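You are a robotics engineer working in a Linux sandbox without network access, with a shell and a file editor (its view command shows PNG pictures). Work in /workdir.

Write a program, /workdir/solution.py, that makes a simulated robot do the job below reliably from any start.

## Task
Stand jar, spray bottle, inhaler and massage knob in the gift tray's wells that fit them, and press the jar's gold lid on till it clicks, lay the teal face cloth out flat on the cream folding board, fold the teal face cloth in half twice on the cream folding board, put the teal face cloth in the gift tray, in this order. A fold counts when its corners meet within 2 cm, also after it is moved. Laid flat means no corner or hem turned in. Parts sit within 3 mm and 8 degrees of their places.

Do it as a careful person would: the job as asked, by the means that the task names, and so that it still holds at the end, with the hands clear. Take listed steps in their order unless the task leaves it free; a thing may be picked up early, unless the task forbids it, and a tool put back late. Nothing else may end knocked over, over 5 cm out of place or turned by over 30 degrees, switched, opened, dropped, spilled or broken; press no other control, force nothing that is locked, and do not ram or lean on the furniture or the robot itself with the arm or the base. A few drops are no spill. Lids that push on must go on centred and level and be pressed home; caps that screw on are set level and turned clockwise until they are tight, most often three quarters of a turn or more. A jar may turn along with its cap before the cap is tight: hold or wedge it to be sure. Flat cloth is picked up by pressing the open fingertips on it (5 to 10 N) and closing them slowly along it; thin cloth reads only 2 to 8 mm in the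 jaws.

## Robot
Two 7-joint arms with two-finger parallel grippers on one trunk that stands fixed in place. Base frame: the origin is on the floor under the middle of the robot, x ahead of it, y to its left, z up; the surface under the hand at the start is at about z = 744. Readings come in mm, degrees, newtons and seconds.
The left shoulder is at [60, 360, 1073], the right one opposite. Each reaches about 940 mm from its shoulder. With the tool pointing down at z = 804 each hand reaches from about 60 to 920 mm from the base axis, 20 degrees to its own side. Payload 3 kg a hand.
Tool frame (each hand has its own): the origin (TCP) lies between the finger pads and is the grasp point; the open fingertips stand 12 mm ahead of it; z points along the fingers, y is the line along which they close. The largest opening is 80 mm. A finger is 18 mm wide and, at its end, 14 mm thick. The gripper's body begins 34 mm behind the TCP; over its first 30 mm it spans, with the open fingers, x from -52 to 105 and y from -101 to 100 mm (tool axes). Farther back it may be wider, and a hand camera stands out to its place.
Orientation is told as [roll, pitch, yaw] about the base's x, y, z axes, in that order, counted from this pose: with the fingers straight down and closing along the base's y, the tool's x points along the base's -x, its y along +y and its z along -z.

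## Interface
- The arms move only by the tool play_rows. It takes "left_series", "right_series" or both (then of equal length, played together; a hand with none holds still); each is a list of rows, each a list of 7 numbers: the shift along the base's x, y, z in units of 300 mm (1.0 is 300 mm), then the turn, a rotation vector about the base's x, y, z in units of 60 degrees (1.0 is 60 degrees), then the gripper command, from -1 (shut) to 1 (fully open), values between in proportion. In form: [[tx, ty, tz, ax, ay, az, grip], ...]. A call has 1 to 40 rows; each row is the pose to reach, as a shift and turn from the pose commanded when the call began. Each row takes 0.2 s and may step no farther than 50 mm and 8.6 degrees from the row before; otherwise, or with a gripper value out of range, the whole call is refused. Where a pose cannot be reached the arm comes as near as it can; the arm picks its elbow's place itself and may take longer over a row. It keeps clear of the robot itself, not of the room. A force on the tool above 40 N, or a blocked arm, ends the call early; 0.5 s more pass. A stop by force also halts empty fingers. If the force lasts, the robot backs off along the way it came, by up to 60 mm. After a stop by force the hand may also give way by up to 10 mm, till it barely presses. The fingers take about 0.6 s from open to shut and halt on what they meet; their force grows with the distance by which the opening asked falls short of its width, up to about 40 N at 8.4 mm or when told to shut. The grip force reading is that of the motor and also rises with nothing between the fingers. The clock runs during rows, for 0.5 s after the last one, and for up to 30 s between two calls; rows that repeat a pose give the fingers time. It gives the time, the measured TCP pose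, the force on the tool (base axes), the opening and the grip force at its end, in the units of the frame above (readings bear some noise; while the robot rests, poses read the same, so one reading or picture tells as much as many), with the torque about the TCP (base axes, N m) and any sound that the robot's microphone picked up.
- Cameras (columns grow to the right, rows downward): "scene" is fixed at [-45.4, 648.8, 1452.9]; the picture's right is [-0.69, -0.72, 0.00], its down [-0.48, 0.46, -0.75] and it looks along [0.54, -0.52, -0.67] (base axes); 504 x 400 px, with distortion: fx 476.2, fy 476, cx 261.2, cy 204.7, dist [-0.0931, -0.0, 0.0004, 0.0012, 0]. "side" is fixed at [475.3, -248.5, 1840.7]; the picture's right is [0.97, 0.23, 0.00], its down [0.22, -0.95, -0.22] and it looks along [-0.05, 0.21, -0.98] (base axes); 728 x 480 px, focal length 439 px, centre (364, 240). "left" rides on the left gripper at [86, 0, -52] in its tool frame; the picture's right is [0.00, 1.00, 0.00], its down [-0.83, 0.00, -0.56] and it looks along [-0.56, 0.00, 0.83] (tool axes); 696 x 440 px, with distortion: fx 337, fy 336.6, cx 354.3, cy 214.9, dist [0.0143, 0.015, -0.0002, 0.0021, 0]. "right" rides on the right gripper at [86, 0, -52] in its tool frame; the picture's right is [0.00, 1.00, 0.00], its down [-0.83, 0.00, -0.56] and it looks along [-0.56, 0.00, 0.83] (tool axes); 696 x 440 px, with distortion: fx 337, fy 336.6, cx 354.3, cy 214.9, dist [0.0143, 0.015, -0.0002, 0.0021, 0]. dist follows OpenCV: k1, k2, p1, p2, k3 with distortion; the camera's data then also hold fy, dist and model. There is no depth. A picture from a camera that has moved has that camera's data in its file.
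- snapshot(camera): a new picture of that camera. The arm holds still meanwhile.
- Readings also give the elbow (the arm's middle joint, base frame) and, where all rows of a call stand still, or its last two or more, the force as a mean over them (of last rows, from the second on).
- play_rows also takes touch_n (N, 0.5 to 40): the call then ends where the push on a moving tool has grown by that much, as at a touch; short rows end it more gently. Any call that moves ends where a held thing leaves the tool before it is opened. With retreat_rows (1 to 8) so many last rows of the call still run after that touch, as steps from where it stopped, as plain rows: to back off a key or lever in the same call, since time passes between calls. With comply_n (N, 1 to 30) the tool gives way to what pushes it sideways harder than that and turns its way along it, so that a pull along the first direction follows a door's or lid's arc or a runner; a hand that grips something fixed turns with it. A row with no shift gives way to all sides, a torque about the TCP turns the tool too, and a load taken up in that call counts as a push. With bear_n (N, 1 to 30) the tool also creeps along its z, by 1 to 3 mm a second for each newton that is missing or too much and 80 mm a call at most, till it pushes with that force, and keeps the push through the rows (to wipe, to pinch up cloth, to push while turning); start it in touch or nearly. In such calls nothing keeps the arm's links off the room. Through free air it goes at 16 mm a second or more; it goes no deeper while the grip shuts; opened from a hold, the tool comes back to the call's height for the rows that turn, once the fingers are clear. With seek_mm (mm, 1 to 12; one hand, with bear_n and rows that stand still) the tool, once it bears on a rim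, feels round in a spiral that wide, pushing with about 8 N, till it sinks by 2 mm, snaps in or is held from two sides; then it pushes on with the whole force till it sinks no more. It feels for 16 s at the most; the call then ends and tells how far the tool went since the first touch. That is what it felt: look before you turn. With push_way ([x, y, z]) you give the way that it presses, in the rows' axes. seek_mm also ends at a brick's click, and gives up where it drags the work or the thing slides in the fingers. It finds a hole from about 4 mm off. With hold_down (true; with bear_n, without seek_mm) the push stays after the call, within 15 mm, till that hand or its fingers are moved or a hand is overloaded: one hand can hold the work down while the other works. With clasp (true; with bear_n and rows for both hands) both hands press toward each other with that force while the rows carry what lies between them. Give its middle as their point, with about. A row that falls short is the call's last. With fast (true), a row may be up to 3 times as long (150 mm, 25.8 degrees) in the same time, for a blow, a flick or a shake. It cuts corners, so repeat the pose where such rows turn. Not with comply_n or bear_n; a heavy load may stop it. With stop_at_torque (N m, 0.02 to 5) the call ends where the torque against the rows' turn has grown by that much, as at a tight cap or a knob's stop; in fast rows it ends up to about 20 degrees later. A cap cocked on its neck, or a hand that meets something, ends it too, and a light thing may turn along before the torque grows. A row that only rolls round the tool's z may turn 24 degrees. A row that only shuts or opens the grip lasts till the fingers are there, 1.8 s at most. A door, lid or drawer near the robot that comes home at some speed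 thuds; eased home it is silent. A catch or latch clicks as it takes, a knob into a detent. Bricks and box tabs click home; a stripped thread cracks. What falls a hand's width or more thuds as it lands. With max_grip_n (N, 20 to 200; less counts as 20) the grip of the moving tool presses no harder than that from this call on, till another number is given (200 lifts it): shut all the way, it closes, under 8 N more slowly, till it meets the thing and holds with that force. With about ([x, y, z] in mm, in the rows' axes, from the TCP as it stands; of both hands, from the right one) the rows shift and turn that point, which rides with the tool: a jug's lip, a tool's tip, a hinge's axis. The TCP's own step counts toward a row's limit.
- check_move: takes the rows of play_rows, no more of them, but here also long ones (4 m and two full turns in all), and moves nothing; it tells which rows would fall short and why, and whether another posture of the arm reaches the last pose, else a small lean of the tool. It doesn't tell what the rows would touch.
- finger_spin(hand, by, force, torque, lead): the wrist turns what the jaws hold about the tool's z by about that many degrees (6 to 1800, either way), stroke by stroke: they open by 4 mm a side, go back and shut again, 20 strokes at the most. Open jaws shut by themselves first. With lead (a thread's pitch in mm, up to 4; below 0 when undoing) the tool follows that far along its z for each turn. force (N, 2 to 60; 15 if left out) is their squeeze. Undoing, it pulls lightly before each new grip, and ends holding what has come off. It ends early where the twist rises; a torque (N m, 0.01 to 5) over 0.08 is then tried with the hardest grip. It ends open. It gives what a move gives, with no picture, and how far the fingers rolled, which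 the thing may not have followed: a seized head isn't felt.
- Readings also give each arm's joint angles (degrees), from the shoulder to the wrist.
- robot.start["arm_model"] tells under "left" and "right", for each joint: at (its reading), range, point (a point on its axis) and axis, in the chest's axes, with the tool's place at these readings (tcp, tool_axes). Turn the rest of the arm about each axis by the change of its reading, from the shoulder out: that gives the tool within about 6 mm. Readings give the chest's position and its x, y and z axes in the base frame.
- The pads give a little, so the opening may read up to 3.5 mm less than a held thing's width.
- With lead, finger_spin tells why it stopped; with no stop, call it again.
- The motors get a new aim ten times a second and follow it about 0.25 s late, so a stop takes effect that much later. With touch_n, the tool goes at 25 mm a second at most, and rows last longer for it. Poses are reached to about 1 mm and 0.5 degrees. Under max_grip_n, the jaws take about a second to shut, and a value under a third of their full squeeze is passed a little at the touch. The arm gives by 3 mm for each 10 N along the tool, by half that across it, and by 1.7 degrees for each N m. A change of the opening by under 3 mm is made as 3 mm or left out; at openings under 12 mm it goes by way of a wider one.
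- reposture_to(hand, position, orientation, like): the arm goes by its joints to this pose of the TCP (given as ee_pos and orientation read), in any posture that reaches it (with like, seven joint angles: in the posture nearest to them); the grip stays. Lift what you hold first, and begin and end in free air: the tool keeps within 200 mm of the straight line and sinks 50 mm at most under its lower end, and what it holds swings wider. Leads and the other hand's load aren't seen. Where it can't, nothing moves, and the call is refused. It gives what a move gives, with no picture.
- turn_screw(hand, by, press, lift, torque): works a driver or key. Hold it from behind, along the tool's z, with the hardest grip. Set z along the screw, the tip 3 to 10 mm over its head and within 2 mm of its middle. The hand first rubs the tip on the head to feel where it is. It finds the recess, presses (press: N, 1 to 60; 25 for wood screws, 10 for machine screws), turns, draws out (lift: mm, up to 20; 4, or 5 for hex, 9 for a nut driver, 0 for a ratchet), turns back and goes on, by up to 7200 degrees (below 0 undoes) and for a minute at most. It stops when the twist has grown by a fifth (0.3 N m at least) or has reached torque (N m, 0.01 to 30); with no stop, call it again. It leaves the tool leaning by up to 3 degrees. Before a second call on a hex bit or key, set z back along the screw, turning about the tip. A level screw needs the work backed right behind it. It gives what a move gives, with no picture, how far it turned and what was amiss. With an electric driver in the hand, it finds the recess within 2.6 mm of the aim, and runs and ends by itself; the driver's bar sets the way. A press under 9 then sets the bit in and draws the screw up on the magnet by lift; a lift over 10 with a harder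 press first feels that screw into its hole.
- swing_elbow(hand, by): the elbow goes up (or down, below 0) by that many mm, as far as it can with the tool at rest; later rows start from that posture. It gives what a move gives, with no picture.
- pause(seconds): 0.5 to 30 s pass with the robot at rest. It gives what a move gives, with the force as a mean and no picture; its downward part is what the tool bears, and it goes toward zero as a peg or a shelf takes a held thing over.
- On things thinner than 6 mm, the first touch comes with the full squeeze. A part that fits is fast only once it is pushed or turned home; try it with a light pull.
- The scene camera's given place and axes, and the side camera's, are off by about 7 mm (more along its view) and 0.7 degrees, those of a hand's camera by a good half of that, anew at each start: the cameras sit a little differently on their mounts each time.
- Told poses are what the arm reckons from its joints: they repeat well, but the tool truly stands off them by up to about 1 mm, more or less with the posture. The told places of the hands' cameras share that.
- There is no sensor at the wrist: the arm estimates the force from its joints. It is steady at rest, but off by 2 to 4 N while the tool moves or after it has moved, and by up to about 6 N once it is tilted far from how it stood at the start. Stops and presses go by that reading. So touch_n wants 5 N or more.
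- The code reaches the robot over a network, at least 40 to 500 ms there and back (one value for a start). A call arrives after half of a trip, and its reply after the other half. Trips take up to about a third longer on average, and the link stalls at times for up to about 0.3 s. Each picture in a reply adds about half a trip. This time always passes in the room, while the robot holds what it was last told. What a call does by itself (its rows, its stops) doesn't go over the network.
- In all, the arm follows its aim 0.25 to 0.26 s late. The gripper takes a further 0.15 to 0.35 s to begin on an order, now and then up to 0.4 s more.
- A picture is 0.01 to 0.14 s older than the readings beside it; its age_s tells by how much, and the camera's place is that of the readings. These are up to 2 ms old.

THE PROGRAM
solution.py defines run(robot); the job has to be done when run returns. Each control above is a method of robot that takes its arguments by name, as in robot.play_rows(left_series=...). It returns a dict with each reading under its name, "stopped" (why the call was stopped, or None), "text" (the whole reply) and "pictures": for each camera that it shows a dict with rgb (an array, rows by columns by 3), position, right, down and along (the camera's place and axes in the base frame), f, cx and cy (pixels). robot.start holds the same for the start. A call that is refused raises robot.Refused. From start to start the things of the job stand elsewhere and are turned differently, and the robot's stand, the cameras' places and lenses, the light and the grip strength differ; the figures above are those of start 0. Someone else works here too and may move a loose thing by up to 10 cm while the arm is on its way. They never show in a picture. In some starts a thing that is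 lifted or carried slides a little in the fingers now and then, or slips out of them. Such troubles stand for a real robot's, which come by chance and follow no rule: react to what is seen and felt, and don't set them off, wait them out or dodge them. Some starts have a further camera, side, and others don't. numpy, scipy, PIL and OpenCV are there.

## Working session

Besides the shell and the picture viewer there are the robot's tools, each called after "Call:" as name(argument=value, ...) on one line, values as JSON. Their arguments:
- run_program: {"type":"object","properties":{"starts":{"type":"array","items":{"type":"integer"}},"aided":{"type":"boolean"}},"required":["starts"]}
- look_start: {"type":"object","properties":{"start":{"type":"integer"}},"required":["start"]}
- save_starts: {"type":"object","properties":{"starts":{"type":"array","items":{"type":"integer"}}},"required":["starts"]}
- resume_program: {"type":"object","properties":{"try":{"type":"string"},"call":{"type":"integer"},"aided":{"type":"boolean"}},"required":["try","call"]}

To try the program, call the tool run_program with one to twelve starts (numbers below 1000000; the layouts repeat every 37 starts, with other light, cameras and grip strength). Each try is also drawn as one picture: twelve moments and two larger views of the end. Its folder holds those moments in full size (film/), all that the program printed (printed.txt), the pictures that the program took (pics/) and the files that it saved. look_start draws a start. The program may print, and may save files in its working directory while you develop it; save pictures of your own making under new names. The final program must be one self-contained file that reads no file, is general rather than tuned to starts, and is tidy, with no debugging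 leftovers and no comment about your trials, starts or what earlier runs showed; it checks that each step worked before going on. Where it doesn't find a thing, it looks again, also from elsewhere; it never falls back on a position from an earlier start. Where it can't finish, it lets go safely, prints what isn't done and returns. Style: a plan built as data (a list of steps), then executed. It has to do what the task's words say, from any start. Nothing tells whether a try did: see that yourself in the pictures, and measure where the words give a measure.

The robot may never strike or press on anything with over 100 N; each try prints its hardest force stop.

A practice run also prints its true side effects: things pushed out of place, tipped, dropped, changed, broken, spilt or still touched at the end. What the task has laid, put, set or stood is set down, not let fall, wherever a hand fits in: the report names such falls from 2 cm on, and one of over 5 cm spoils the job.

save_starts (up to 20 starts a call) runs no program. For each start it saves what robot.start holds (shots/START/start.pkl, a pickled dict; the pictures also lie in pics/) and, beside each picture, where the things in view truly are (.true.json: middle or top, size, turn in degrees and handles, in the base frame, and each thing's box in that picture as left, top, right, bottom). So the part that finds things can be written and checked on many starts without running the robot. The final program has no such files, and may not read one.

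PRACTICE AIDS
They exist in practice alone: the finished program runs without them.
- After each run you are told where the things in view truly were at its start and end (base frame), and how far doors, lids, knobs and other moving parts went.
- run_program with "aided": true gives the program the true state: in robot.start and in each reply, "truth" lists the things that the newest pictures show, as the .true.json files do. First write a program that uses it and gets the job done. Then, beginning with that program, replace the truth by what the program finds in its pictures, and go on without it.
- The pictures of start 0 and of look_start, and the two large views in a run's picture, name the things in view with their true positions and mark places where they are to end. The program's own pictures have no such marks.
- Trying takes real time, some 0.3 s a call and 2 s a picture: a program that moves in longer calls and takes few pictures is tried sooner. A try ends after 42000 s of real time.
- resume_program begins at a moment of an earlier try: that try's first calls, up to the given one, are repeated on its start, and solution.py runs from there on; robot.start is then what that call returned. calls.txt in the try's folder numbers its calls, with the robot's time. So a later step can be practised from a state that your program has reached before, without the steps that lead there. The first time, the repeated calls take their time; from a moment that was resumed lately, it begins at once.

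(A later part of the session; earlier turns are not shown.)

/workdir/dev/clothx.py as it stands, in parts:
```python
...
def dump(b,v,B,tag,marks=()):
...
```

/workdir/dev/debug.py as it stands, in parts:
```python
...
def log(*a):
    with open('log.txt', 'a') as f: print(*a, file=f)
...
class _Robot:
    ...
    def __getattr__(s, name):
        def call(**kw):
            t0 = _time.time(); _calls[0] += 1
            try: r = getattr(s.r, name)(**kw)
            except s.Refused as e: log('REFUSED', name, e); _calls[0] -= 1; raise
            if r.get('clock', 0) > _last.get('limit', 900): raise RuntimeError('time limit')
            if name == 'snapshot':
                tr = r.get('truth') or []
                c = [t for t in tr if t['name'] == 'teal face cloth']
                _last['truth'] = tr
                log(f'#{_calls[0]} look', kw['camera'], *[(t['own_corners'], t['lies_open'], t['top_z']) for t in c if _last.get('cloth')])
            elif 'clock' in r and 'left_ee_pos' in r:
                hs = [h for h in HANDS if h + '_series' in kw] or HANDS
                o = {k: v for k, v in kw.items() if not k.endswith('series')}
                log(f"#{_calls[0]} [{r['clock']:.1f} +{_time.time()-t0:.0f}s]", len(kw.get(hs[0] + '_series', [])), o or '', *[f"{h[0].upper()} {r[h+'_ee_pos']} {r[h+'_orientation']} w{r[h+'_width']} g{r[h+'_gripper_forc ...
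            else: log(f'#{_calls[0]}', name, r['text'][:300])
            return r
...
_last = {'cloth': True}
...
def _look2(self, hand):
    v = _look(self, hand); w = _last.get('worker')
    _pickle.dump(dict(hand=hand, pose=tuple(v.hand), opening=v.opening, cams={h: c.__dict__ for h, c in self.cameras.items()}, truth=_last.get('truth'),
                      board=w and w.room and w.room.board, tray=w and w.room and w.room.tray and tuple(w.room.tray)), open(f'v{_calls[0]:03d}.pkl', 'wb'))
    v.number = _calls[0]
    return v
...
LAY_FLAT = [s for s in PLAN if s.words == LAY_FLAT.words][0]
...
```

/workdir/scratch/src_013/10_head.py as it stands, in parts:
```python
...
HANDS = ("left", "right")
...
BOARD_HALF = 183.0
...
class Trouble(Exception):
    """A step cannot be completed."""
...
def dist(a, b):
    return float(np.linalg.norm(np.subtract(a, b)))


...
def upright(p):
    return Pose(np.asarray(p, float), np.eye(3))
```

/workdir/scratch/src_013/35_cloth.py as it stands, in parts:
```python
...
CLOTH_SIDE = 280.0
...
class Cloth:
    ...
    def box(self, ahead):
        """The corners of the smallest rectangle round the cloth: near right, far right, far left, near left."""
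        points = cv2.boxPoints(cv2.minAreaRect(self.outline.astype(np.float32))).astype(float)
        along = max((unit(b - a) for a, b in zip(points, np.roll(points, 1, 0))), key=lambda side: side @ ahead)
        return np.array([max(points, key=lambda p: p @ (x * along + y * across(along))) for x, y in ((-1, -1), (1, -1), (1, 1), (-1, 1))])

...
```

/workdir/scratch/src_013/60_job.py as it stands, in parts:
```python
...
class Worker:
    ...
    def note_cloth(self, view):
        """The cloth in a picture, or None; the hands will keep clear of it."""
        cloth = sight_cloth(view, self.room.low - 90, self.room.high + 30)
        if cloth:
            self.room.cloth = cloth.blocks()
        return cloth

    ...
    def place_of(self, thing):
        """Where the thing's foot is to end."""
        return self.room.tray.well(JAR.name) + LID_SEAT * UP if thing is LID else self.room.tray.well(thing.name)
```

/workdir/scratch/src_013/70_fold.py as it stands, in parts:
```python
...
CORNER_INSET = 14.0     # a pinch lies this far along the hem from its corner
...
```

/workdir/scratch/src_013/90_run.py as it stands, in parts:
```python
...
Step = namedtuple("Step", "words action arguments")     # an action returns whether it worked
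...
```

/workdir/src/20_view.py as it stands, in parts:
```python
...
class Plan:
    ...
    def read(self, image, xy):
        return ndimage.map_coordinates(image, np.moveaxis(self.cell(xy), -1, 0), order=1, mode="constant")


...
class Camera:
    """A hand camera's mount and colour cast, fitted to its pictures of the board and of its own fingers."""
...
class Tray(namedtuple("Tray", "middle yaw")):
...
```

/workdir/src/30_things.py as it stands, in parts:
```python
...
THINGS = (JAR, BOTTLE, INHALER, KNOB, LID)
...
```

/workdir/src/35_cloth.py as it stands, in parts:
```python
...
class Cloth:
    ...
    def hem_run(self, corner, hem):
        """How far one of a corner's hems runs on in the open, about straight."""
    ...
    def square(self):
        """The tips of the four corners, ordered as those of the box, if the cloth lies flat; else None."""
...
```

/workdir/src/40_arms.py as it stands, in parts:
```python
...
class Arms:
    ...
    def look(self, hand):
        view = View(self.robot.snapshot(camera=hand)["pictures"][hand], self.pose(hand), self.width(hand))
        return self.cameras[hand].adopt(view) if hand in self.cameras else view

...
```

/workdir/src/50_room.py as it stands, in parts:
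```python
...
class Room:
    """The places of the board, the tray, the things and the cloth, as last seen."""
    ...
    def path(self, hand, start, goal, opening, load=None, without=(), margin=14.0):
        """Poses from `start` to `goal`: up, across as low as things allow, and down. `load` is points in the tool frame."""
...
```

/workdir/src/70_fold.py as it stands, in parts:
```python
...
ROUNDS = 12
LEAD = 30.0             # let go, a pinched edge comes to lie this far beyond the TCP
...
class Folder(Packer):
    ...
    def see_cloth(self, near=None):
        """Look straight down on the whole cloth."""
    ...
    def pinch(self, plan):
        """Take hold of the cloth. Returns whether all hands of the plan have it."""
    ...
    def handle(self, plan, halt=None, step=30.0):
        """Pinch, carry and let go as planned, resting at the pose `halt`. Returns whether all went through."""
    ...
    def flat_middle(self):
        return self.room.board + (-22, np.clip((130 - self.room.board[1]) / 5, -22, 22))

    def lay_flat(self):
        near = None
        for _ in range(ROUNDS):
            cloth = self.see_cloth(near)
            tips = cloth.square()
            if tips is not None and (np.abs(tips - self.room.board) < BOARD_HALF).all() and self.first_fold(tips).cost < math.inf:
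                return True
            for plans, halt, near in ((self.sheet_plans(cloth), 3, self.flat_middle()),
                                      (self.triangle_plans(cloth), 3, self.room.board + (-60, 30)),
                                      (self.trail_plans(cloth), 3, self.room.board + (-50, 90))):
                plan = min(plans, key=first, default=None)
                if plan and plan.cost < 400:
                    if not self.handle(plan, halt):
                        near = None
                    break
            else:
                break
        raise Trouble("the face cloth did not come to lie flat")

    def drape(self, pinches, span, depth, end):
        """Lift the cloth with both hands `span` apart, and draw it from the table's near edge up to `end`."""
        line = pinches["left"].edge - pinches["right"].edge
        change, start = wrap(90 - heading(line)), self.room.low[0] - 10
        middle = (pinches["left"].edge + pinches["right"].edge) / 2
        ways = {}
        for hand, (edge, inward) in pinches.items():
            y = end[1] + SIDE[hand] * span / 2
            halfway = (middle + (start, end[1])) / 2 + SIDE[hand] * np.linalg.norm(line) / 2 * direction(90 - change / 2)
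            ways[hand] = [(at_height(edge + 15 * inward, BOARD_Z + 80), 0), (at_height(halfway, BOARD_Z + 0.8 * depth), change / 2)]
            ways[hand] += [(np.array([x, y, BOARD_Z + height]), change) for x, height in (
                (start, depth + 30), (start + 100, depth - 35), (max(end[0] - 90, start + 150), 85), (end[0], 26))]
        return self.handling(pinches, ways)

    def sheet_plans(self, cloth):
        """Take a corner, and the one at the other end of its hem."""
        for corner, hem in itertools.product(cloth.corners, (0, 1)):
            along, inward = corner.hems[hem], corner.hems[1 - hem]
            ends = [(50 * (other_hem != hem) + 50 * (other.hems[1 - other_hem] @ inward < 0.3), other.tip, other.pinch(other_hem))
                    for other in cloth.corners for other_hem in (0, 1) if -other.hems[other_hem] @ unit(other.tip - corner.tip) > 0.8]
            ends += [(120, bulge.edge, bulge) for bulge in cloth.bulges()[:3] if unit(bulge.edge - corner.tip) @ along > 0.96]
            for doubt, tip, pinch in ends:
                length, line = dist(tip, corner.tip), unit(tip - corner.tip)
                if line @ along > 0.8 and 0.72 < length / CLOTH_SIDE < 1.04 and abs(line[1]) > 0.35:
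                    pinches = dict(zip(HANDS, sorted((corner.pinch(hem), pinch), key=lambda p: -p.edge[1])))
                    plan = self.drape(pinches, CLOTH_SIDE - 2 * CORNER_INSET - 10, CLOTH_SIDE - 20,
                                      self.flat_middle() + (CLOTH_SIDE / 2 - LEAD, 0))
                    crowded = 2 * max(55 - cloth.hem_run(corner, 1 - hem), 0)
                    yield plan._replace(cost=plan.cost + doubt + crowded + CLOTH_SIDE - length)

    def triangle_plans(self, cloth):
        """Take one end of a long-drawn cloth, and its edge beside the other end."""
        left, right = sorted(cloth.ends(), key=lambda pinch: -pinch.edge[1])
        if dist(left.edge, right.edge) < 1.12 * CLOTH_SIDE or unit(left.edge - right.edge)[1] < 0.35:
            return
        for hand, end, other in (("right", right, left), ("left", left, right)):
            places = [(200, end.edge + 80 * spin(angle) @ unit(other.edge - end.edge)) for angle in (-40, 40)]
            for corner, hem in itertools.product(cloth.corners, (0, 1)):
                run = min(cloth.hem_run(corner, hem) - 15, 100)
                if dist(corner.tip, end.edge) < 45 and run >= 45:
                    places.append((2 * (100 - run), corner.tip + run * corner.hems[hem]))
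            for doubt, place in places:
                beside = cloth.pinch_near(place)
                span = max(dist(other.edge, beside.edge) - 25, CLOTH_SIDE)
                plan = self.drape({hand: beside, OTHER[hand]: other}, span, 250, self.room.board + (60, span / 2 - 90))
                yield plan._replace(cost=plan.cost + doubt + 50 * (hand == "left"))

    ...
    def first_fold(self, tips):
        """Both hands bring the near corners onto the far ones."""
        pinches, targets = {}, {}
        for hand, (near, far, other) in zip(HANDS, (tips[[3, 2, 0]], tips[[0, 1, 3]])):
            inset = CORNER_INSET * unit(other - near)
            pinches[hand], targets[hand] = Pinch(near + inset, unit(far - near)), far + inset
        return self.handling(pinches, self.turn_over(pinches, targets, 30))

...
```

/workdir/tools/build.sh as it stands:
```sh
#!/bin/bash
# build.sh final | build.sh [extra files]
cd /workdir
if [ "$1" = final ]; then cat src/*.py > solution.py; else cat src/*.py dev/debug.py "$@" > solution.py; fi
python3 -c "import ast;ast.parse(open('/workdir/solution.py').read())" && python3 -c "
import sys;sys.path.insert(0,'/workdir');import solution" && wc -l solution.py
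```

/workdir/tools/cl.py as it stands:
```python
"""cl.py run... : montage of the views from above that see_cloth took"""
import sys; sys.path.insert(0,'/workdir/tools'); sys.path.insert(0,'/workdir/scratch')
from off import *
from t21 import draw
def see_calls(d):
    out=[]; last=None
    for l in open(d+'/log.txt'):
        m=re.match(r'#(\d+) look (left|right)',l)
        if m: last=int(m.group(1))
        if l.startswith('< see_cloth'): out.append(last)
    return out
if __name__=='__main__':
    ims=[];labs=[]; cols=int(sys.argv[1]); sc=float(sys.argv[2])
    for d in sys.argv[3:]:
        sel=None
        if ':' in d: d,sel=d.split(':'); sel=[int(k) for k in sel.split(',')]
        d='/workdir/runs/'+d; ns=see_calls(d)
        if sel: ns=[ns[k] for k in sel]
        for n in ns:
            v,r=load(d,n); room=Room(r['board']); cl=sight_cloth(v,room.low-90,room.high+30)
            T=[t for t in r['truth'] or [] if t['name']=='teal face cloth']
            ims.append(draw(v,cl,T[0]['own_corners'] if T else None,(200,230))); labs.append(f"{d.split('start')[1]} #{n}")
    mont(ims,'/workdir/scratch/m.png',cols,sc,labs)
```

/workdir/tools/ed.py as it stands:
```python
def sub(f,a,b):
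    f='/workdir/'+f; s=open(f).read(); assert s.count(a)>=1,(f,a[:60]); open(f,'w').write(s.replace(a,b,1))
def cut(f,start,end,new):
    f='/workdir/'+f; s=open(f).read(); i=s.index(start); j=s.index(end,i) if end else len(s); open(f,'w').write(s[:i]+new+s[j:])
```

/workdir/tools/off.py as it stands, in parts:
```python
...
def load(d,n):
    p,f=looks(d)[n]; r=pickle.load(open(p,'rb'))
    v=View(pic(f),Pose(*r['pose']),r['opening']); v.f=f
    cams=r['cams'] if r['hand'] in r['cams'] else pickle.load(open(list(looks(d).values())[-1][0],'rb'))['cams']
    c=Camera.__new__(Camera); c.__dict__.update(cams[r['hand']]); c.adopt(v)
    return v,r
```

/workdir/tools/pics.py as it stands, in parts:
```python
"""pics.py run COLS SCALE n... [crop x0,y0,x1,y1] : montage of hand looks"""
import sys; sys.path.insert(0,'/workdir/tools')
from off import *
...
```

```bash
cd /workdir; python3 - <<'E'
import sys; sys.path.insert(0,'/workdir/tools')
from ed import *
f='src/70_fold.py'
cut(f,'    def lay_flat','    def drape','''    def lay_flat(self):
        moves = ((self.sheet_plans, self.flat_middle()), (self.triangle_plans, self.room.board + (-60, 30)),
                 (self.trail_plans, self.room.board + (-50, 90)))
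        near, history = None, []
        for _ in range(ROUNDS):
            cloth = self.see_cloth(near)
            tips = cloth.square()
            if tips is not None and (np.abs(tips - self.room.board) < BOARD_HALF).all() and self.first_fold(tips).cost < math.inf:
                return True
            for plans, place in moves:
                plan = None if history[-3:] == [plans] * 3 else min(plans(cloth), key=first, default=None)
                if plan and plan.cost < 650:
                    history.append(plans)
                    near = place if self.handle(plan, halt=3) else None
                    break
            else:
                history.clear()
        raise Trouble("the face cloth did not come to lie flat")

''')
cut(f,'''                if line @ along > 0.8 and''','''    def triangle_plans''','''                doubt += CLOTH_SIDE - length + 2 * max(55 - cloth.hem_run(corner, 1 - hem), 0)
                if line @ along > 0.8 and 0.72 < length / CLOTH_SIDE < 1.04 and abs(line[1]) > 0.35 and doubt < 220:
                    pinches = dict(zip(HANDS, sorted((corner.pinch(hem), pinch), key=lambda p: -p.edge[1])))
                    plan = self.drape(pinches, CLOTH_SIDE - 2 * CORNER_INSET - 10, CLOTH_SIDE - 20,
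                                      self.flat_middle() + (CLOTH_SIDE / 2 - LEAD, 0))
                    yield plan._replace(cost=plan.cost + doubt)

''')
E
cat > dev/resume.py <<'E'

# resume: the state comes from the earlier try whose log shows this clock and pose
import glob as _glob, os as _os, re as _re
_run_all = run
def run(robot):
    if robot.start['clock'] < 1: return _run_all(robot)
    s = robot.start; found = None
    for d in sorted(_glob.glob('/workdir/runs/*'), reverse=True):
        for f in _glob.glob(d + '/v*.pkl'):
            if _os.path.realpath(d) == _os.getcwd(): continue
            r = _pickle.load(open(f, 'rb'))
            if r['tray'] and dist(r['pose'][0], s[r['hand'] + '_ee_pos']) < 0.25 and abs(r['opening'] - s[r['hand'] + '_width']) < 0.15 and abs(r.get('clock', s['clock']) - s['clock']) < 1 \
                    and ('clock' in r or any(abs(float(c) - s['clock']) < 1 for c in _re.findall(r'\[([\d.]+) \+', open(d + '/log.txt').read()))):
                found = r; break
        if found: break
    log('resumed from', f)
    global PLAN, LAY_FLAT
    def restore(self):
        for h, c in found['cams'].items():
            self.arms.cameras[h] = Camera.__new__(Camera); self.arms.cameras[h].__dict__.update(c)
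        self.room = Room(found['board']); self.room.tray = Tray(*found['tray'])
        self.placed = set(THINGS); self.room.stances = {t: upright(self.place_of(t)) for t in THINGS}
        self.arms.opening = {h: s[h + '_width'] for h in HANDS}
        self.__dict__.update(found.get('extra', {}))
        cloth = self.note_cloth(self.arms.look(found['hand']))
        self.cloth = cloth
        return True
    ratio = None
    steps = PLAN
    def choose(self):
        ratio = self.cloth.area / CLOTH_SIDE ** 2; b = self.cloth.box((1, 0)); fill = self.cloth.area / dist(b[0], b[1]) / dist(b[1], b[2])
        skip = 0 if fill < 0.85 or ratio > 0.7 else 2 if ratio > 0.4 else 3
        PLAN[2:] = steps[steps.index(LAY_FLAT) + skip:]
        return True
    PLAN = [Step('restore', restore, ()), Step('choose', choose, ()), LAY_FLAT]
    _last['limit'] = s['clock'] + _last.get('more', 400)
    _run_all(robot)
E
python3 - <<'E'
import sys; sys.path.insert(0,'/workdir/tools')
from ed import *
sub('dev/debug.py',"_pickle.dump(dict(hand=hand,","_pickle.dump(dict(clock=self.reading['clock'], extra={k: getattr(w, k) for k in ('free_side',) if hasattr(w, k)}, hand=hand,")
E
tools/build.sh dev/resume.py; for s in 34:253 1:223 17:376; do n=${s#*:}; s=${s%:*}; grep -B1 "^#$n look" runs/013_start$s/log.txt | cut -c1-100; grep -E "^($((n-1))|$n|$((n+1))) " runs/013_start$s/calls.txt; done; tail -3 runs/013_start8/calls.txt; tail -12 runs/013_start8/log.txt | cut -c1-200;  tail -3 runs/013_start0/calls.txt
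```

```text
1909 solution.py
#252 [538.9 +11s] 15  L [661.0, 45.4, 1063.1] [0.3, 21.8, 0.0] w80.1 g0.0 F[0.8, -0.4, 0.9] 
#253 look left ([[741.0, -100.0, 755.0], [755.0, 192.0, 747.0], [463.0, 208.0, 747.0], [448.0, -90.0
252 538.9 s play_rows
253 539.2 s snapshot
254 547.1 s play_rows
#222 [410.2 +10s] 14  L [703.6, 45.7, 1076.0] [0.4, 12.0, 0.0] w80.0 g0.0 F[0.9, 2.4, 0.7] 
#223 look left ([[548.0, 191.0, 747.0], [840.0, 192.0, 751.0], [848.0, -99.0, 751.0], [559.0, -106.0
222 410.2 s play_rows
223 410.4 s snapshot
224 416.9 s play_rows
#375 [625.5 +6s] 15  L [660.1, 253.2, 1063.9] [0.0, 22.0, -0.2] w80.1 g0.0 F[0.9, 0.8, 0.5] 
#376 look left ([[745.0, 110.0, 758.0], [744.0, 399.0, 754.0], [451.0, 399.0, 747.0], [456.0, 107.0,
375 625.5 s play_rows
376 625.6 s snapshot
377 631.0 s play_rows
268 518.9 s play_rows
269 519.8 s play_rows
270 523.9 s play_rows
#264 look right ([[712.0, 264.0, 755.0], [456.0, 277.0, 747.0], [452.0, -21.0, 747.0], [711.0, -11.0, 771.0]], 0.92, 777.0)
> release {'left': [Pose(p=array([679.6, 333.3, 756. ]), R=array([[-0.6, -0.8,  0.1],
       [-0.8,  0.6, -0. ],
       [-0. , -0.1, -1. ]])), Pose(p=array([678.8, 333.9, 40.00
#265 [512.8 +7s] 1  L [709.9, 250.6, 770.6] [-0.1, 0.2, 74.0] w40.1 g0.1 F[0.5, 0.7, 0.7] R [710.0, 1.6, 769.4] [-0.1, 0.0, 103.2] w40.6 g0.1 F[-2.7, 0.5, 1.8] 
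#266 [514.5 +8s] 5  L [710.0, 250.1, 860.4] [-0.1, 0.2, 74.0] w40.1 g0.0 F[0.4, 0.9, -0.4] R [710.4, 1.5, 860.3] [-0.1, 0.0, 103.2] w40.6 g0.1 F[-0.9, 1.4, -1.5] 
< release None
< handle True
#267 [515.3 +2s] 1  L [710.1, 250.1, 874.9] [-0.1, 0.2, 74.0] w40.1 g0.1 F[1.3, 0.7, -0.7] 
#268 [518.9 +6s] 15  L [330.1, 559.5, 1099.7] [-0.2, -0.1, -0.5] w80.0 g0.1 F[1.0, 0.1, -0.4] 
#269 [519.8 +2s] 1  R [710.1, 1.4, 871.0] [-0.1, 0.0, 103.2] w40.6 g0.2 F[-0.9, 0.5, -1.2] 
#270 [523.9 +6s] 17  R [329.7, -479.7, 1100.3] [0.0, 0.0, 0.3] w80.0 g0.2 F[-2.3, 3.2, -0.9] 
216 432.7 s play_rows
217 433.5 s play_rows
218 437.1 s play_rows
```

```bash
cd /workdir; sed -i "s/_last.get('limit', 900)/_last.get('limit', 800)/" dev/debug.py; tools/build.sh dev/resume.py
```

```text
1909 solution.py
```

Call:
run_program(starts=[0,1,17,26,28,34], aided=true)

```text
start 0: the program ran to its end; ended at 399 s after 212 calls; force stops 0; side effects: none; picture: runs/014_start0/film.png
truly, at the start (base frame, mm): brown gift tray middle [522.0, -301.0, 755.0], turned 99.0 degrees; green balm jar middle [542.0, 438.0, 759.0], turned -14.0 degrees; sealed spray bottle middle [637.0, 462.0, 779.0], turned -94.0 degrees; white inhaler stick middle [687.0, 348.0, 773.0], turned -50.0 degrees; wooden massage knob middle [452.0, 235.0, 769.0], turned -108.0 degrees; gold lid middle [593.0, 276.0, 748.0], turned -10.0 degrees; teal face cloth middle [394.0, 374.0, 762.0], its own corners [[477.0, 422.0, 753.0], [417.0, 305.0, 743.0], [395.0, 250.0, 743.0], [434.0, 507.0, 743.0]], 28% lying open; cream folding board top [522.0, 25.0, 744.0], turned -90.0 degrees; gift tray top [554.0, -296.0, 744.0], turned 99.0 degrees; open bottle of rub middle [235.0, 636.0, 771.0], turned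 51.0 degrees
truly, at the end (base frame, mm): brown gift tray middle [523.0, -303.0, 755.0], turned 99.0 degrees; green balm jar middle [437.0, -388.0, 763.0], turned -124.0 degrees; sealed spray bottle middle [428.0, -335.0, 783.0], turned -163.0 degrees; white inhaler stick middle [422.0, -290.0, 777.0], turned -110.0 degrees; wooden massage knob middle [415.0, -246.0, 773.0], turned -167.0 degrees; gold lid middle [437.0, -388.0, 782.0], turned -59.0 degrees; teal face cloth middle [549.0, -271.0, 760.0], its own corners [[639.0, -337.0, 754.0], [600.0, -271.0, 747.0], [622.0, -284.0, 747.0], [635.0, -344.0, 747.0]], 28% lying open; cream folding board top [522.0, 25.0, 744.0], turned -90.0 degrees; gift tray top [555.0, -297.0, 744.0], turned 99.0 degrees; blue spray box middle [375.0, -535.0, 781.0], turned 0.0 degrees; purple roll-on box middle [379.0, -603.0, 781.0], turned 0.0 degrees; open bottle of rub middle [235.0, 636.0, 771.0], turned 51.0 degrees; yellow balm box middle [375.0, -671.0, 781.0], turned 0.0 degrees; open bottle of rub middle [175.0, 636.0, 771.0], turned 4.0 degrees; small blue tray middle [175.0, 665.0, 747.0], turned -90.0 degrees; open bottle of rub middle [115.0, 636.0, 771.0], turned -43.0 degrees

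start 1: the program ran to its end; ended at 688 s after 340 calls; force stops 0; side effects: none; picture: runs/014_start1/film.png
truly, at the start (base frame, mm): brown gift tray middle [689.0, -291.0, 755.0], turned -91.0 degrees; green balm jar middle [891.0, 276.0, 759.0], turned -138.0 degrees; sealed spray bottle middle [798.0, 361.0, 779.0], turned -75.0 degrees; white inhaler stick middle [810.0, 260.0, 773.0], turned 42.0 degrees; wooden massage knob middle [923.0, 364.0, 769.0], turned 65.0 degrees; gold lid middle [752.0, 249.0, 748.0], turned -129.0 degrees; teal face cloth middle [579.0, 387.0, 765.0], its own corners [[666.0, 423.0, 743.0], [584.0, 329.0, 743.0], [652.0, 299.0, 743.0], [577.0, 499.0, 746.0]], 25% lying open; cream folding board top [722.0, 25.0, 744.0], turned -90.0 degrees; gift tray top [656.0, -290.0, 744.0], turned -91.0 degrees; open bottle of rub middle [435.0, 636.0, 771.0], turned 51.0 degrees
truly, at the end (base frame, mm): brown gift tray middle [691.0, -290.0, 755.0], turned -91.0 degrees; green balm jar middle [790.0, -222.0, 763.0], turned -178.0 degrees; sealed spray bottle middle [789.0, -275.0, 783.0], turned -86.0 degrees; white inhaler stick middle [788.0, -320.0, 777.0], turned -78.0 degrees; wooden massage knob middle [787.0, -363.0, 773.0], turned -16.0 degrees; gold lid middle [790.0, -222.0, 782.0], turned -79.0 degrees; teal face cloth middle [638.0, -262.0, 758.0], its own corners [[691.0, -313.0, 747.0], [703.0, -365.0, 747.0], [708.0, -341.0, 753.0], [660.0, -305.0, 747.0]], 28% lying open; cream folding board top [722.0, 25.0, 744.0], turned -90.0 degrees; gift tray top [658.0, -290.0, 744.0], turned -91.0 degrees; open bottle of rub middle [315.0, 636.0, 771.0], turned -43.0 degrees; open bottle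 of rub middle [375.0, 636.0, 771.0], turned 4.0 degrees; open bottle of rub middle [435.0, 636.0, 771.0], turned 51.0 degrees; open bottle of rub middle [315.0, 694.0, 771.0], turned 98.0 degrees; open bottle of rub middle [375.0, 694.0, 771.0], turned 145.0 degrees; small blue tray middle [375.0, 665.0, 747.0], turned -90.0 degrees; open bottle of rub middle [435.0, 694.0, 771.0], turned -168.0 degrees

start 17: the program ran to its end; ended at 697 s after 341 calls; force stops 0; side effects: none; picture: runs/014_start17/film.png
truly, at the start (base frame, mm): brown gift tray middle [669.0, -57.0, 755.0], turned -98.0 degrees; green balm jar middle [698.0, 664.0, 759.0], turned -86.0 degrees; sealed spray bottle middle [470.0, 490.0, 779.0], turned -151.0 degrees; white inhaler stick middle [749.0, 617.0, 773.0], turned 67.0 degrees; wooden massage knob middle [717.0, 734.0, 769.0], turned -78.0 degrees; gold lid middle [802.0, 700.0, 748.0], turned -11.0 degrees; teal face cloth middle [519.0, 653.0, 762.0], its own corners [[615.0, 704.0, 743.0], [548.0, 578.0, 743.0], [503.0, 628.0, 796.0], [538.0, 750.0, 751.0]], 24% lying open; cream folding board top [622.0, 275.0, 744.0], turned -90.0 degrees; gift tray top [636.0, -52.0, 744.0], turned -98.0 degrees; blue spray box middle [475.0, -285.0, 781.0], turned 0.0 degrees
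truly, at the end (base frame, mm): brown gift tray middle [670.0, -57.0, 755.0], turned -99.0 degrees; green balm jar middle [777.0, -3.0, 763.0], turned -136.0 degrees; sealed spray bottle middle [768.0, -56.0, 783.0], turned 160.0 degrees; white inhaler stick middle [762.0, -100.0, 777.0], turned 8.0 degrees; wooden massage knob middle [755.0, -142.0, 773.0], turned 118.0 degrees; gold lid middle [777.0, -3.0, 782.0], turned -53.0 degrees; teal face cloth middle [630.0, -60.0, 765.0], its own corners [[700.0, -67.0, 747.0], [706.0, -28.0, 753.0], [712.0, -28.0, 748.0], [711.0, -59.0, 752.0]], 23% lying open; cream folding board top [622.0, 275.0, 744.0], turned -90.0 degrees; gift tray top [637.0, -52.0, 744.0], turned -99.0 degrees; red inhaler box middle [479.0, -489.0, 781.0], turned 0.0 degrees; yellow balm box middle [475.0, -421.0, 781.0], turned 0.0 degrees; purple roll-on box middle [479.0, -353.0, 781.0], turned 0.0 degrees; small brown order carton left bottom flap middle [423.0, -640.0, 748.0], turned to 0.0 degrees (shut 90.0, open 0.0); blue spray box middle [475.0, -285.0, 781.0], turned 0.0 degrees; small brown order carton front bottom flap middle [419.0, -665.0, 742.0], turned to 0.0 degrees (shut 90.0, open 0.0); small brown order carton left wall middle [510.0, -640.0, 748.0], turned to 2.0 degrees (shut 90.0, open 0.0)
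truly, parts that move: small brown order carton left bottom flap turns from 90 (shut) to 0 (open) degrees: 0 at the start, 0 to 0 on the way, 0 at the end; small brown order carton left wall turns from 90 (shut) to 0 (open) degrees: 2 at the start, 2 to 2 on the way, 2 at the end; small brown order carton front bottom flap turns from 90 (shut) to 0 (open) degrees: 0 at the start, 0 to 0 on the way, 0 at the end

start 26: the program ran to its end; ended at 563 s after 274 calls; force stops 1, the hardest at 41 N; side effects: none; picture: runs/014_start26/film.png
truly, at the start (base frame, mm): brown gift tray middle [666.0, -44.0, 755.0], turned -89.0 degrees; green balm jar middle [558.0, 494.0, 759.0], turned -125.0 degrees; sealed spray bottle middle [643.0, 501.0, 779.0], turned -17.0 degrees; white inhaler stick middle [807.0, 583.0, 773.0], turned 27.0 degrees; wooden massage knob middle [741.0, 671.0, 769.0], turned -114.0 degrees; gold lid middle [772.0, 527.0, 748.0], turned -174.0 degrees; teal face cloth middle [569.0, 651.0, 764.0], its own corners [[659.0, 671.0, 746.0], [552.0, 589.0, 743.0], [548.0, 520.0, 743.0], [621.0, 747.0, 743.0]], 24% lying open; cream folding board top [672.0, 275.0, 744.0], turned -90.0 degrees; gift tray top [634.0, -45.0, 744.0], turned -89.0 degrees; blue spray box middle [525.0, -285.0, 781.0], turned 0.0 degrees; purple roll-on box middle [529.0, -353.0, 781.0], turned 0.0 degrees
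truly, at the end (base frame, mm): brown gift tray middle [668.0, -44.0, 755.0], turned -89.0 degrees; green balm jar middle [764.0, 27.0, 763.0], turned 168.0 degrees; sealed spray bottle middle [765.0, -26.0, 783.0], turned -77.0 degrees; white inhaler stick middle [766.0, -71.0, 777.0], turned -2.0 degrees; wooden massage knob middle [767.0, -114.0, 773.0], turned 155.0 degrees; gold lid middle [764.0, 27.0, 782.0], turned 126.0 degrees; teal face cloth middle [621.0, 453.0, 755.0], its own corners [[545.0, 338.0, 747.0], [653.0, 343.0, 759.0], [740.0, 599.0, 749.0], [673.0, 432.0, 747.0]], 37% lying open; cream folding board top [672.0, 275.0, 744.0], turned -90.0 degrees; gift tray top [635.0, -44.0, 744.0], turned -89.0 degrees; red inhaler box middle [529.0, -489.0, 781.0], turned 0.0 degrees; yellow balm box middle [525.0, -421.0, 781.0], turned 0.0 degrees; purple roll-on box middle [529.0, -353.0, 781.0], turned 0.0 degrees; small brown order carton left bottom flap middle [473.0, -640.0, 748.0], turned to 0.0 degrees (shut 90.0, open 0.0); blue spray box middle [525.0, -285.0, 781.0], turned 0.0 degrees; small brown order carton front bottom flap middle [469.0, -665.0, 742.0], turned to 0.0 degrees (shut 90.0, open 0.0); small brown order carton left wall middle [560.0, -640.0, 748.0], turned to 2.0 degrees (shut 90.0, open 0.0)
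truly, parts that move: small brown order carton left bottom flap turns from 90 (shut) to 0 (open) degrees: 0 at the start, 0 to 0 on the way, 0 at the end; small brown order carton left wall turns from 90 (shut) to 0 (open) degrees: 2 at the start, 2 to 2 on the way, 2 at the end; small brown order carton front bottom flap turns from 90 (shut) to 0 (open) degrees: 0 at the start, 0 to 0 on the way, 0 at the end
Stopped: the face cloth did not come to lie flat. Not done: lay the face cloth out flat on the board; fold the face cloth in half; fold it in half again; put it in the gift tray

start 28: the program ran to its end; ended at 415 s after 330 calls; force stops 0; side effects: none; picture: runs/014_start28/film.png
truly, at the start (base frame, mm): brown gift tray middle [589.0, -294.0, 755.0], turned -85.0 degrees; green balm jar middle [757.0, 291.0, 759.0], turned -122.0 degrees; sealed spray bottle middle [829.0, 210.0, 779.0], turned 165.0 degrees; white inhaler stick middle [824.0, 282.0, 773.0], turned 121.0 degrees; wooden massage knob middle [603.0, 308.0, 769.0], turned -111.0 degrees; gold lid middle [680.0, 294.0, 748.0], turned -100.0 degrees; teal face cloth middle [460.0, 391.0, 758.0], its own corners [[562.0, 432.0, 743.0], [500.0, 326.0, 743.0], [450.0, 259.0, 745.0], [444.0, 460.0, 773.0]], 34% lying open; cream folding board top [622.0, 25.0, 744.0], turned -90.0 degrees; gift tray top [557.0, -297.0, 744.0], turned -85.0 degrees
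truly, at the end (base frame, mm): brown gift tray middle [591.0, -293.0, 755.0], turned -85.0 degrees; green balm jar middle [683.0, -214.0, 763.0], turned -164.0 degrees; sealed spray bottle middle [688.0, -267.0, 783.0], turned 94.0 degrees; white inhaler stick middle [690.0, -312.0, 777.0], turned 41.0 degrees; wooden massage knob middle [603.0, 308.0, 769.0], turned -111.0 degrees; gold lid middle [680.0, 294.0, 748.0], turned -100.0 degrees; teal face cloth middle [460.0, 391.0, 758.0], its own corners [[562.0, 432.0, 743.0], [500.0, 326.0, 743.0], [450.0, 259.0, 745.0], [444.0, 460.0, 773.0]], 34% lying open; cream folding board top [622.0, 25.0, 744.0], turned -90.0 degrees; gift tray top [558.0, -295.0, 744.0], turned -85.0 degrees; blue spray box middle [475.0, -535.0, 781.0], turned 0.0 degrees; purple roll-on box middle [479.0, -603.0, 781.0], turned 0.0 degrees; yellow balm box middle [475.0, -671.0, 781.0], turned 0.0 degrees; red inhaler box middle [479.0, -739.0, 781.0], turned 0.0 degrees
TROUBLE the massage knob did not get to its place
TROUBLE the gold lid was not found
Stopped: the face cloth was not found. Not done: lay the face cloth out flat on the board; fold the face cloth in half; fold it in half again; put it in the gift tray

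start 34: the program ran to its end; ended at 562 s after 266 calls; force stops 0; side effects: none; picture: runs/014_start34/film.png
truly, at the start (base frame, mm): brown gift tray middle [679.0, -288.0, 755.0], turned -80.0 degrees; green balm jar middle [798.0, 273.0, 759.0], turned 66.0 degrees; sealed spray bottle middle [508.0, 244.0, 779.0], turned -80.0 degrees; white inhaler stick middle [648.0, 383.0, 773.0], turned -24.0 degrees; wooden massage knob middle [683.0, 264.0, 769.0], turned -69.0 degrees; gold lid middle [795.0, 462.0, 748.0], turned -80.0 degrees; teal face cloth middle [527.0, 419.0, 764.0], its own corners [[619.0, 439.0, 743.0], [530.0, 325.0, 743.0], [540.0, 290.0, 743.0], [565.0, 516.0, 743.0]], 27% lying open; cream folding board top [622.0, 25.0, 744.0], turned -90.0 degrees; gift tray top [647.0, -293.0, 744.0], turned -80.0 degrees; open bottle of rub middle [335.0, 636.0, 771.0], turned 51.0 degrees
truly, at the end (base frame, mm): brown gift tray middle [681.0, -287.0, 755.0], turned -81.0 degrees; green balm jar middle [766.0, -202.0, 763.0], turned 3.0 degrees; sealed spray bottle middle [775.0, -254.0, 783.0], turned -160.0 degrees; white inhaler stick middle [782.0, -298.0, 777.0], turned -134.0 degrees; wooden massage knob middle [788.0, -342.0, 773.0], turned -167.0 degrees; gold lid middle [766.0, -202.0, 782.0], turned 171.0 degrees; teal face cloth middle [631.0, -259.0, 761.0], its own corners [[717.0, -272.0, 751.0], [727.0, -312.0, 749.0], [713.0, -310.0, 754.0], [705.0, -297.0, 747.0]], 25% lying open; cream folding board top [622.0, 25.0, 744.0], turned -90.0 degrees; gift tray top [649.0, -292.0, 744.0], turned -81.0 degrees; open bottle of rub middle [335.0, 636.0, 771.0], turned 51.0 degrees; open bottle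 of rub middle [275.0, 636.0, 771.0], turned 4.0 degrees; blue spray box middle [475.0, -535.0, 781.0], turned 0.0 degrees; open bottle of rub middle [335.0, 694.0, 771.0], turned -168.0 degrees; open bottle of rub middle [215.0, 636.0, 771.0], turned -43.0 degrees; open bottle of rub middle [275.0, 694.0, 771.0], turned 145.0 degrees; purple roll-on box middle [479.0, -603.0, 781.0], turned 0.0 degrees
```

```bash
cd /workdir; cat > tools/seq.sh <<'E'
#!/bin/bash
for d in "$@"; do echo "== $d"; grep -E "^(< see_cloth|> handle|< pinch False|box|> fold|> stow|TROUBLE|#[0-9]+ look (left|right) \()" /workdir/runs/$d/log.txt | awk '/ look /{l=$0;next} /^< see_cloth/{sub(/< see_cloth Cloth/,"");split(l,a," ");print a[1],substr($0,1,110);next} {sub(/> handle /,"    ");print}' | cut -c1-170; done
E
chmod +x tools/seq.sh; tools/seq.sh 014_start{0,1,17,26,34}; python3 tools/cl.py 8 0.42 014_start0 014_start1 014_start17 014_start26 014_start34
```

```text
== 014_start0
#102 (area 0.28 whole True [433.8 508. ]-177/-87 [395.1 247.9]130/40 [396.5 512.6]-21/-111)
    H(343,l[434.5 494. ]-177 r[395.9 252.4]90 n7)
< pinch False
#120 (area 0.30 whole True [408.4 249.1]145/55 [439.4 515.9]180/-90 [397.2 517.2]-8/-98)
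    H(144,l[439.3 501.9]180 r[416.5 260.5]145 n7)
#140 (area 0.97 whole True [358.4 192.8]1/-89 [ 365.7 -102.5]-1/89 [654.2 -98.3]-178/92 [630.3 191.7]-170/-80)
    H(166,l[358.6 178.8]1 r[366.  -88.5]-1 n7)
#160 (area 0.99 whole True [366.3 202. ]-1/-91 [356.1 -93.5]-3/87 [660.5 189.9]175/-95 [ 649.4 -100. ]177/87)
> fold_once
    H(155,l[365.8 188. ]-2 r[356.5 -79.5]-1 n6)
#178 (area 0.52 whole True [513.8 200.4]-2/-92 [ 504.1 -103.2]-2/88 [664.1 192.3]178/-92 [ 658.  -102.1]-176/94)
box [[ 502.6 -104.5]
> fold_again
    H(166,l[587.2 199.9]-91 n6)
#195 (area 0.30 whole False )
box [[ 510.8   41.3]
> stow
    H(87,r[586.4  39.3]-91 n8)
#211 (area 0.29 whole True [ 641.1 -337.2]-162/108 [ 500.7 -387.8]10/100)
box [[-86.1  71.5]
== 014_start1
#179 (area 0.26 whole True [667.8 419.7]125/-145 [653.7 299.8]-166/104)
    H(92,l[662.2 420.7]170 n8)
< pinch False
#191 (area 0.27 whole True [667.7 424.5]127/-143 [657.6 306.6]-162/108)
    H(88,l[652.6 309.2]153 n8)
#203 (area 0.27 whole True [592.4 248.7]26/116 [668.2 425.2]128/-142 [664.7 281.8]-158/112)
    H(89,l[659.4 284. ]157 n8)
#217 (area 0.36 whole True [773.3 332.9]-41/-131 [615.  -10.4]1/91)
    H(176,r[612.4  89.3]10 l[781.9 324.2]-105 n7)
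< pinch False
#224 (area 0.36 whole True [772.5 332.9]-41/-131 [614.7 -11.2]0/90)
    H(236,r[612.4  89.3]10 l[781.9 324.3]-105 n7)
< pinch False
#231 (area 0.36 whole True [773.3 332.3]-42/-132 [614.7 -11.2]0/90)
    H(227,l[706.9 253.1]-55 r[614.8 -10.9]40 n7)
#253 (area 0.43 whole True [640.8 159.5]34/-56 [777.4 -84.7]21/111)
    H(238,l[648.6 147.9]34 r[772.4 -71.6]21 n7)
#273 (area 0.85 whole True [566.5 141.4]14/-76 [875.8 -95.8]-167/103 [ 641.4 -145. ]16/106 [834.2 193. ]-176/-86)
    H(216,l[569.9 127.9]14 r[ 637.4 -131.5]16 n7)
#293 (area 1.01 whole True [564.4 193.8]0/-90 [ 562.4 -104.5]-0/90 [859.9 192.6]179/-91 [858.8 -99.2]-178/92)
> fold_once
    H(185,l[564.3 179.8]-0 r[562.5 -90.5]1 n6)
#311 (area 0.52 whole True [714.9 199.6]-2/-92 [ 858.9 -101.2]-178/92 [ 700.9 -101.2]0/90)
box [[ 699.3 -102.2]
> fold_again
    H(255,l[787.8 198.8]-92 n6)
#323 (area 0.29 whole True )
box [[ 715.    67.6]
> stow
    H(195,r[795.4  57.3]-96 n8)
#339 (area 0.28 whole True [ 571.9 -352.4]-3/87)
box [[ 70.5 -86.2]
== 014_start17
#146 (area 0.24 whole True [613.2 702.8]131/-139 [431.9 572.3]-45/45)
    H(81,l[437.6 572.3]-0 n8)
#162 (area 0.36 whole True [711.4 580.7]167/-103 [639.7 276.8]146/56 [544.4 352. ]-53/37)
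    H(78,l[638.6 282.4]101 n8)
#177 (area 0.40 whole True [689.7 573.3]-68/-158 [514.8 331.3]-20/70 [597.7 303.8]162/72 [744.2 455.1]123/-147)
    H(317,l[676.7 568.1]-68 r[519.6 344.5]-20 n7)
#197 (area 0.44 whole True [550.6 325.7]30/-60 [742.9 395.9]180/-90)
    H(433,l[557.7 313.7]30 r[732.6  92.9]135 n7)
#217 (area 0.34 whole True [632.6 394.7]4/-86 [740.9 407.3]165/-105)
    H(82,l[736.  404.5]-150 n8)
#231 (area 0.56 whole True [536.2 538.5]3/-87 [495.2 241.6]19/109 [684.9 576. ]-173/-83)
    H(262,l[536.8 524.5]3 r[490.6 254.8]19 n7)
#251 (area 0.68 whole True [589.9 458.9]-24/-114 [509.  170.9]-17/73 [733.4  97.8]-159/111 [707.9  86.3]27/117)
    H(210,l[584.2 446.1]-24 r[513.1 184.2]-17 n7)
#271 (area 0.86 whole True [457.6 362.6]10/-80 [506.1  70.5]7/97 [749.2 109.1]-176/94 [727.4 402.1]177/-93)
    H(250,l[460.  348.8]10 r[504.4  84.4]7 n7)
#291 (area 1.00 whole True [453.3 392.6]2/-88 [462.9  95.5]0/90 [748.7 399.8]-178/-88 [755.4 105.3]180/90)
> fold_once
    H(171,l[453.7 378.6]1 r[462.5 109.5]2 n6)
#309 (area 0.52 whole True [599.4 401.3]2/-88 [603.5 101. ]-1/89 [753.7 401.1]179/-91 [755.2 103.7]-179/91)
box [[602.5  99.5]
> fold_again
    H(156,l[679.8 100.4]91 n6)
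#321 (area 0.28 whole True )
box [[753.8 249.3]
> stow
    H(87,l[677.2 251.3]89 n8)
#340 (area 0.24 whole False )
box [[  62.3 -101.2]
== 014_start26
#117 (area 0.25 whole True [549.1 519.9]123/33)
    H(105,l[550.2 525.4]78 n8)
#130 (area 0.32 whole True [664.2 471.5]-111/159)
    H(92,l[659.1 469.2]-156 n8)
#144 (area 0.49 whole True [557.8 269.5]102/12 [526.1 366.5]-33/57)
    H(95,l[531.7 367.7]12 n8)
#158 (area 0.47 whole True [542.  402.1]-64/26 [729.2 298.8]179/89 [700.1 591.9]0/-90 [746.2 587.5]173/-97 [770.4 3
#160 (area 0.47 whole True [542.1 402.2]-64/26 [729.4 300.2]-179/91 [745.7 588.6]173/-97 [702.9 593.7]-6/-96)
    H(68,l[547.4 400.4]-19 n8)
#172 (area 0.48 whole True [688.8 293.2]179/89 [710.6 580.4]174/-96 [511.6 435.9]-80/10 [664.1 584.4]0/-90)
    H(67,l[706.2 576.8]-141 n8)
#186 (area 0.48 whole True [690.2 305.6]179/89 [739.7 588. ]-169/-79 [537.9 466.6]32/-58)
    H(462,l[693.4 573.5]-65 r[571.9 242.6]40 n7)
#206 (area 0.62 whole True [737.4 147.5]41/131 [535.7 358.4]43/-47)
    H(71,l[541.3 358.2]-2 n8)
#220 (area 0.46 whole True [565.9 466.4]-97/-7 [716.2 582.3]-60/-150)
    H(544,l[564.2 452.5]-7 r[590.1 235.7]85 n7)
#241 (area 0.49 whole True [554.2 238.1]29/119 [818.1 366.6]-149/121 [412.5 394.6]-30/60 [794.  406.4]-150/-60)
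    H(314,l[806.2 359.3]121 r[566.4 244.9]119 n7)
< pinch False
#251 (area 0.49 whole True [554.1 239.2]28/118 [817.6 366.9]-149/121 [410.1 398.8]-36/54 [794.6 406.6]-153/-63)
    H(366,l[805.6 359.7]121 r[566.4 245.9]118 n7)
< pinch False
#261 (area 0.49 whole True [554.  238.6]29/119 [818.1 366.5]-149/121 [409.6 399.1]-36/54 [794.2 406.4]-151/-61)
    H(83,l[792.6 400.9]-106 n8)
== 014_start34
#163 (area 0.27 whole True [542.  291.1]153/63 [442.2 390.1]-81/9)
    H(84,l[446.8 386.8]-36 n8)
#179 (area 0.38 whole True [701.8 341.1]-171/-81 [622.7  52.1]142/52)
    H(144,l[704.  327.3]-171 r[631.4  63. ]142 n7)
#199 (area 0.56 whole True [547.6 -59.7]-10/80 [620.4 195.3]-19/-109 [742.7 200.3]-172/-82)
    H(168,l[615.9 182.1]-19 r[550.  -45.9]-10 n7)
#219 (area 1.01 whole True [455.7 189.9]1/-89 [ 459.9 -107.7]-1/89 [751.4 194. ]-178/-88 [ 757.3 -101.4]179/89)
> fold_once
    H(167,l[455.9 175.9]1 r[459.7 -93.7]1 n6)
#237 (area 0.53 whole True [604.2 196.6]1/-89 [ 608.  -108.1]0/90 [761.  194.9]179/-91 [ 765.3 -102.1]-178/92)
box [[ 608.4 -109.9]
> fold_again
    H(183,l[681.4 199.2]-89 n6)
#249 (area 0.29 whole True [ 614.6 -112.3]2/92)
box [[ 605.5   45.7]
> stow
    H(82,r[684.5  49.4]-87 n8)
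#265 (area 0.27 whole True [ 730.8 -310.9]-167/103 [ 588.1 -360.9]16/106)
box [[  56.8  -79.3]
```

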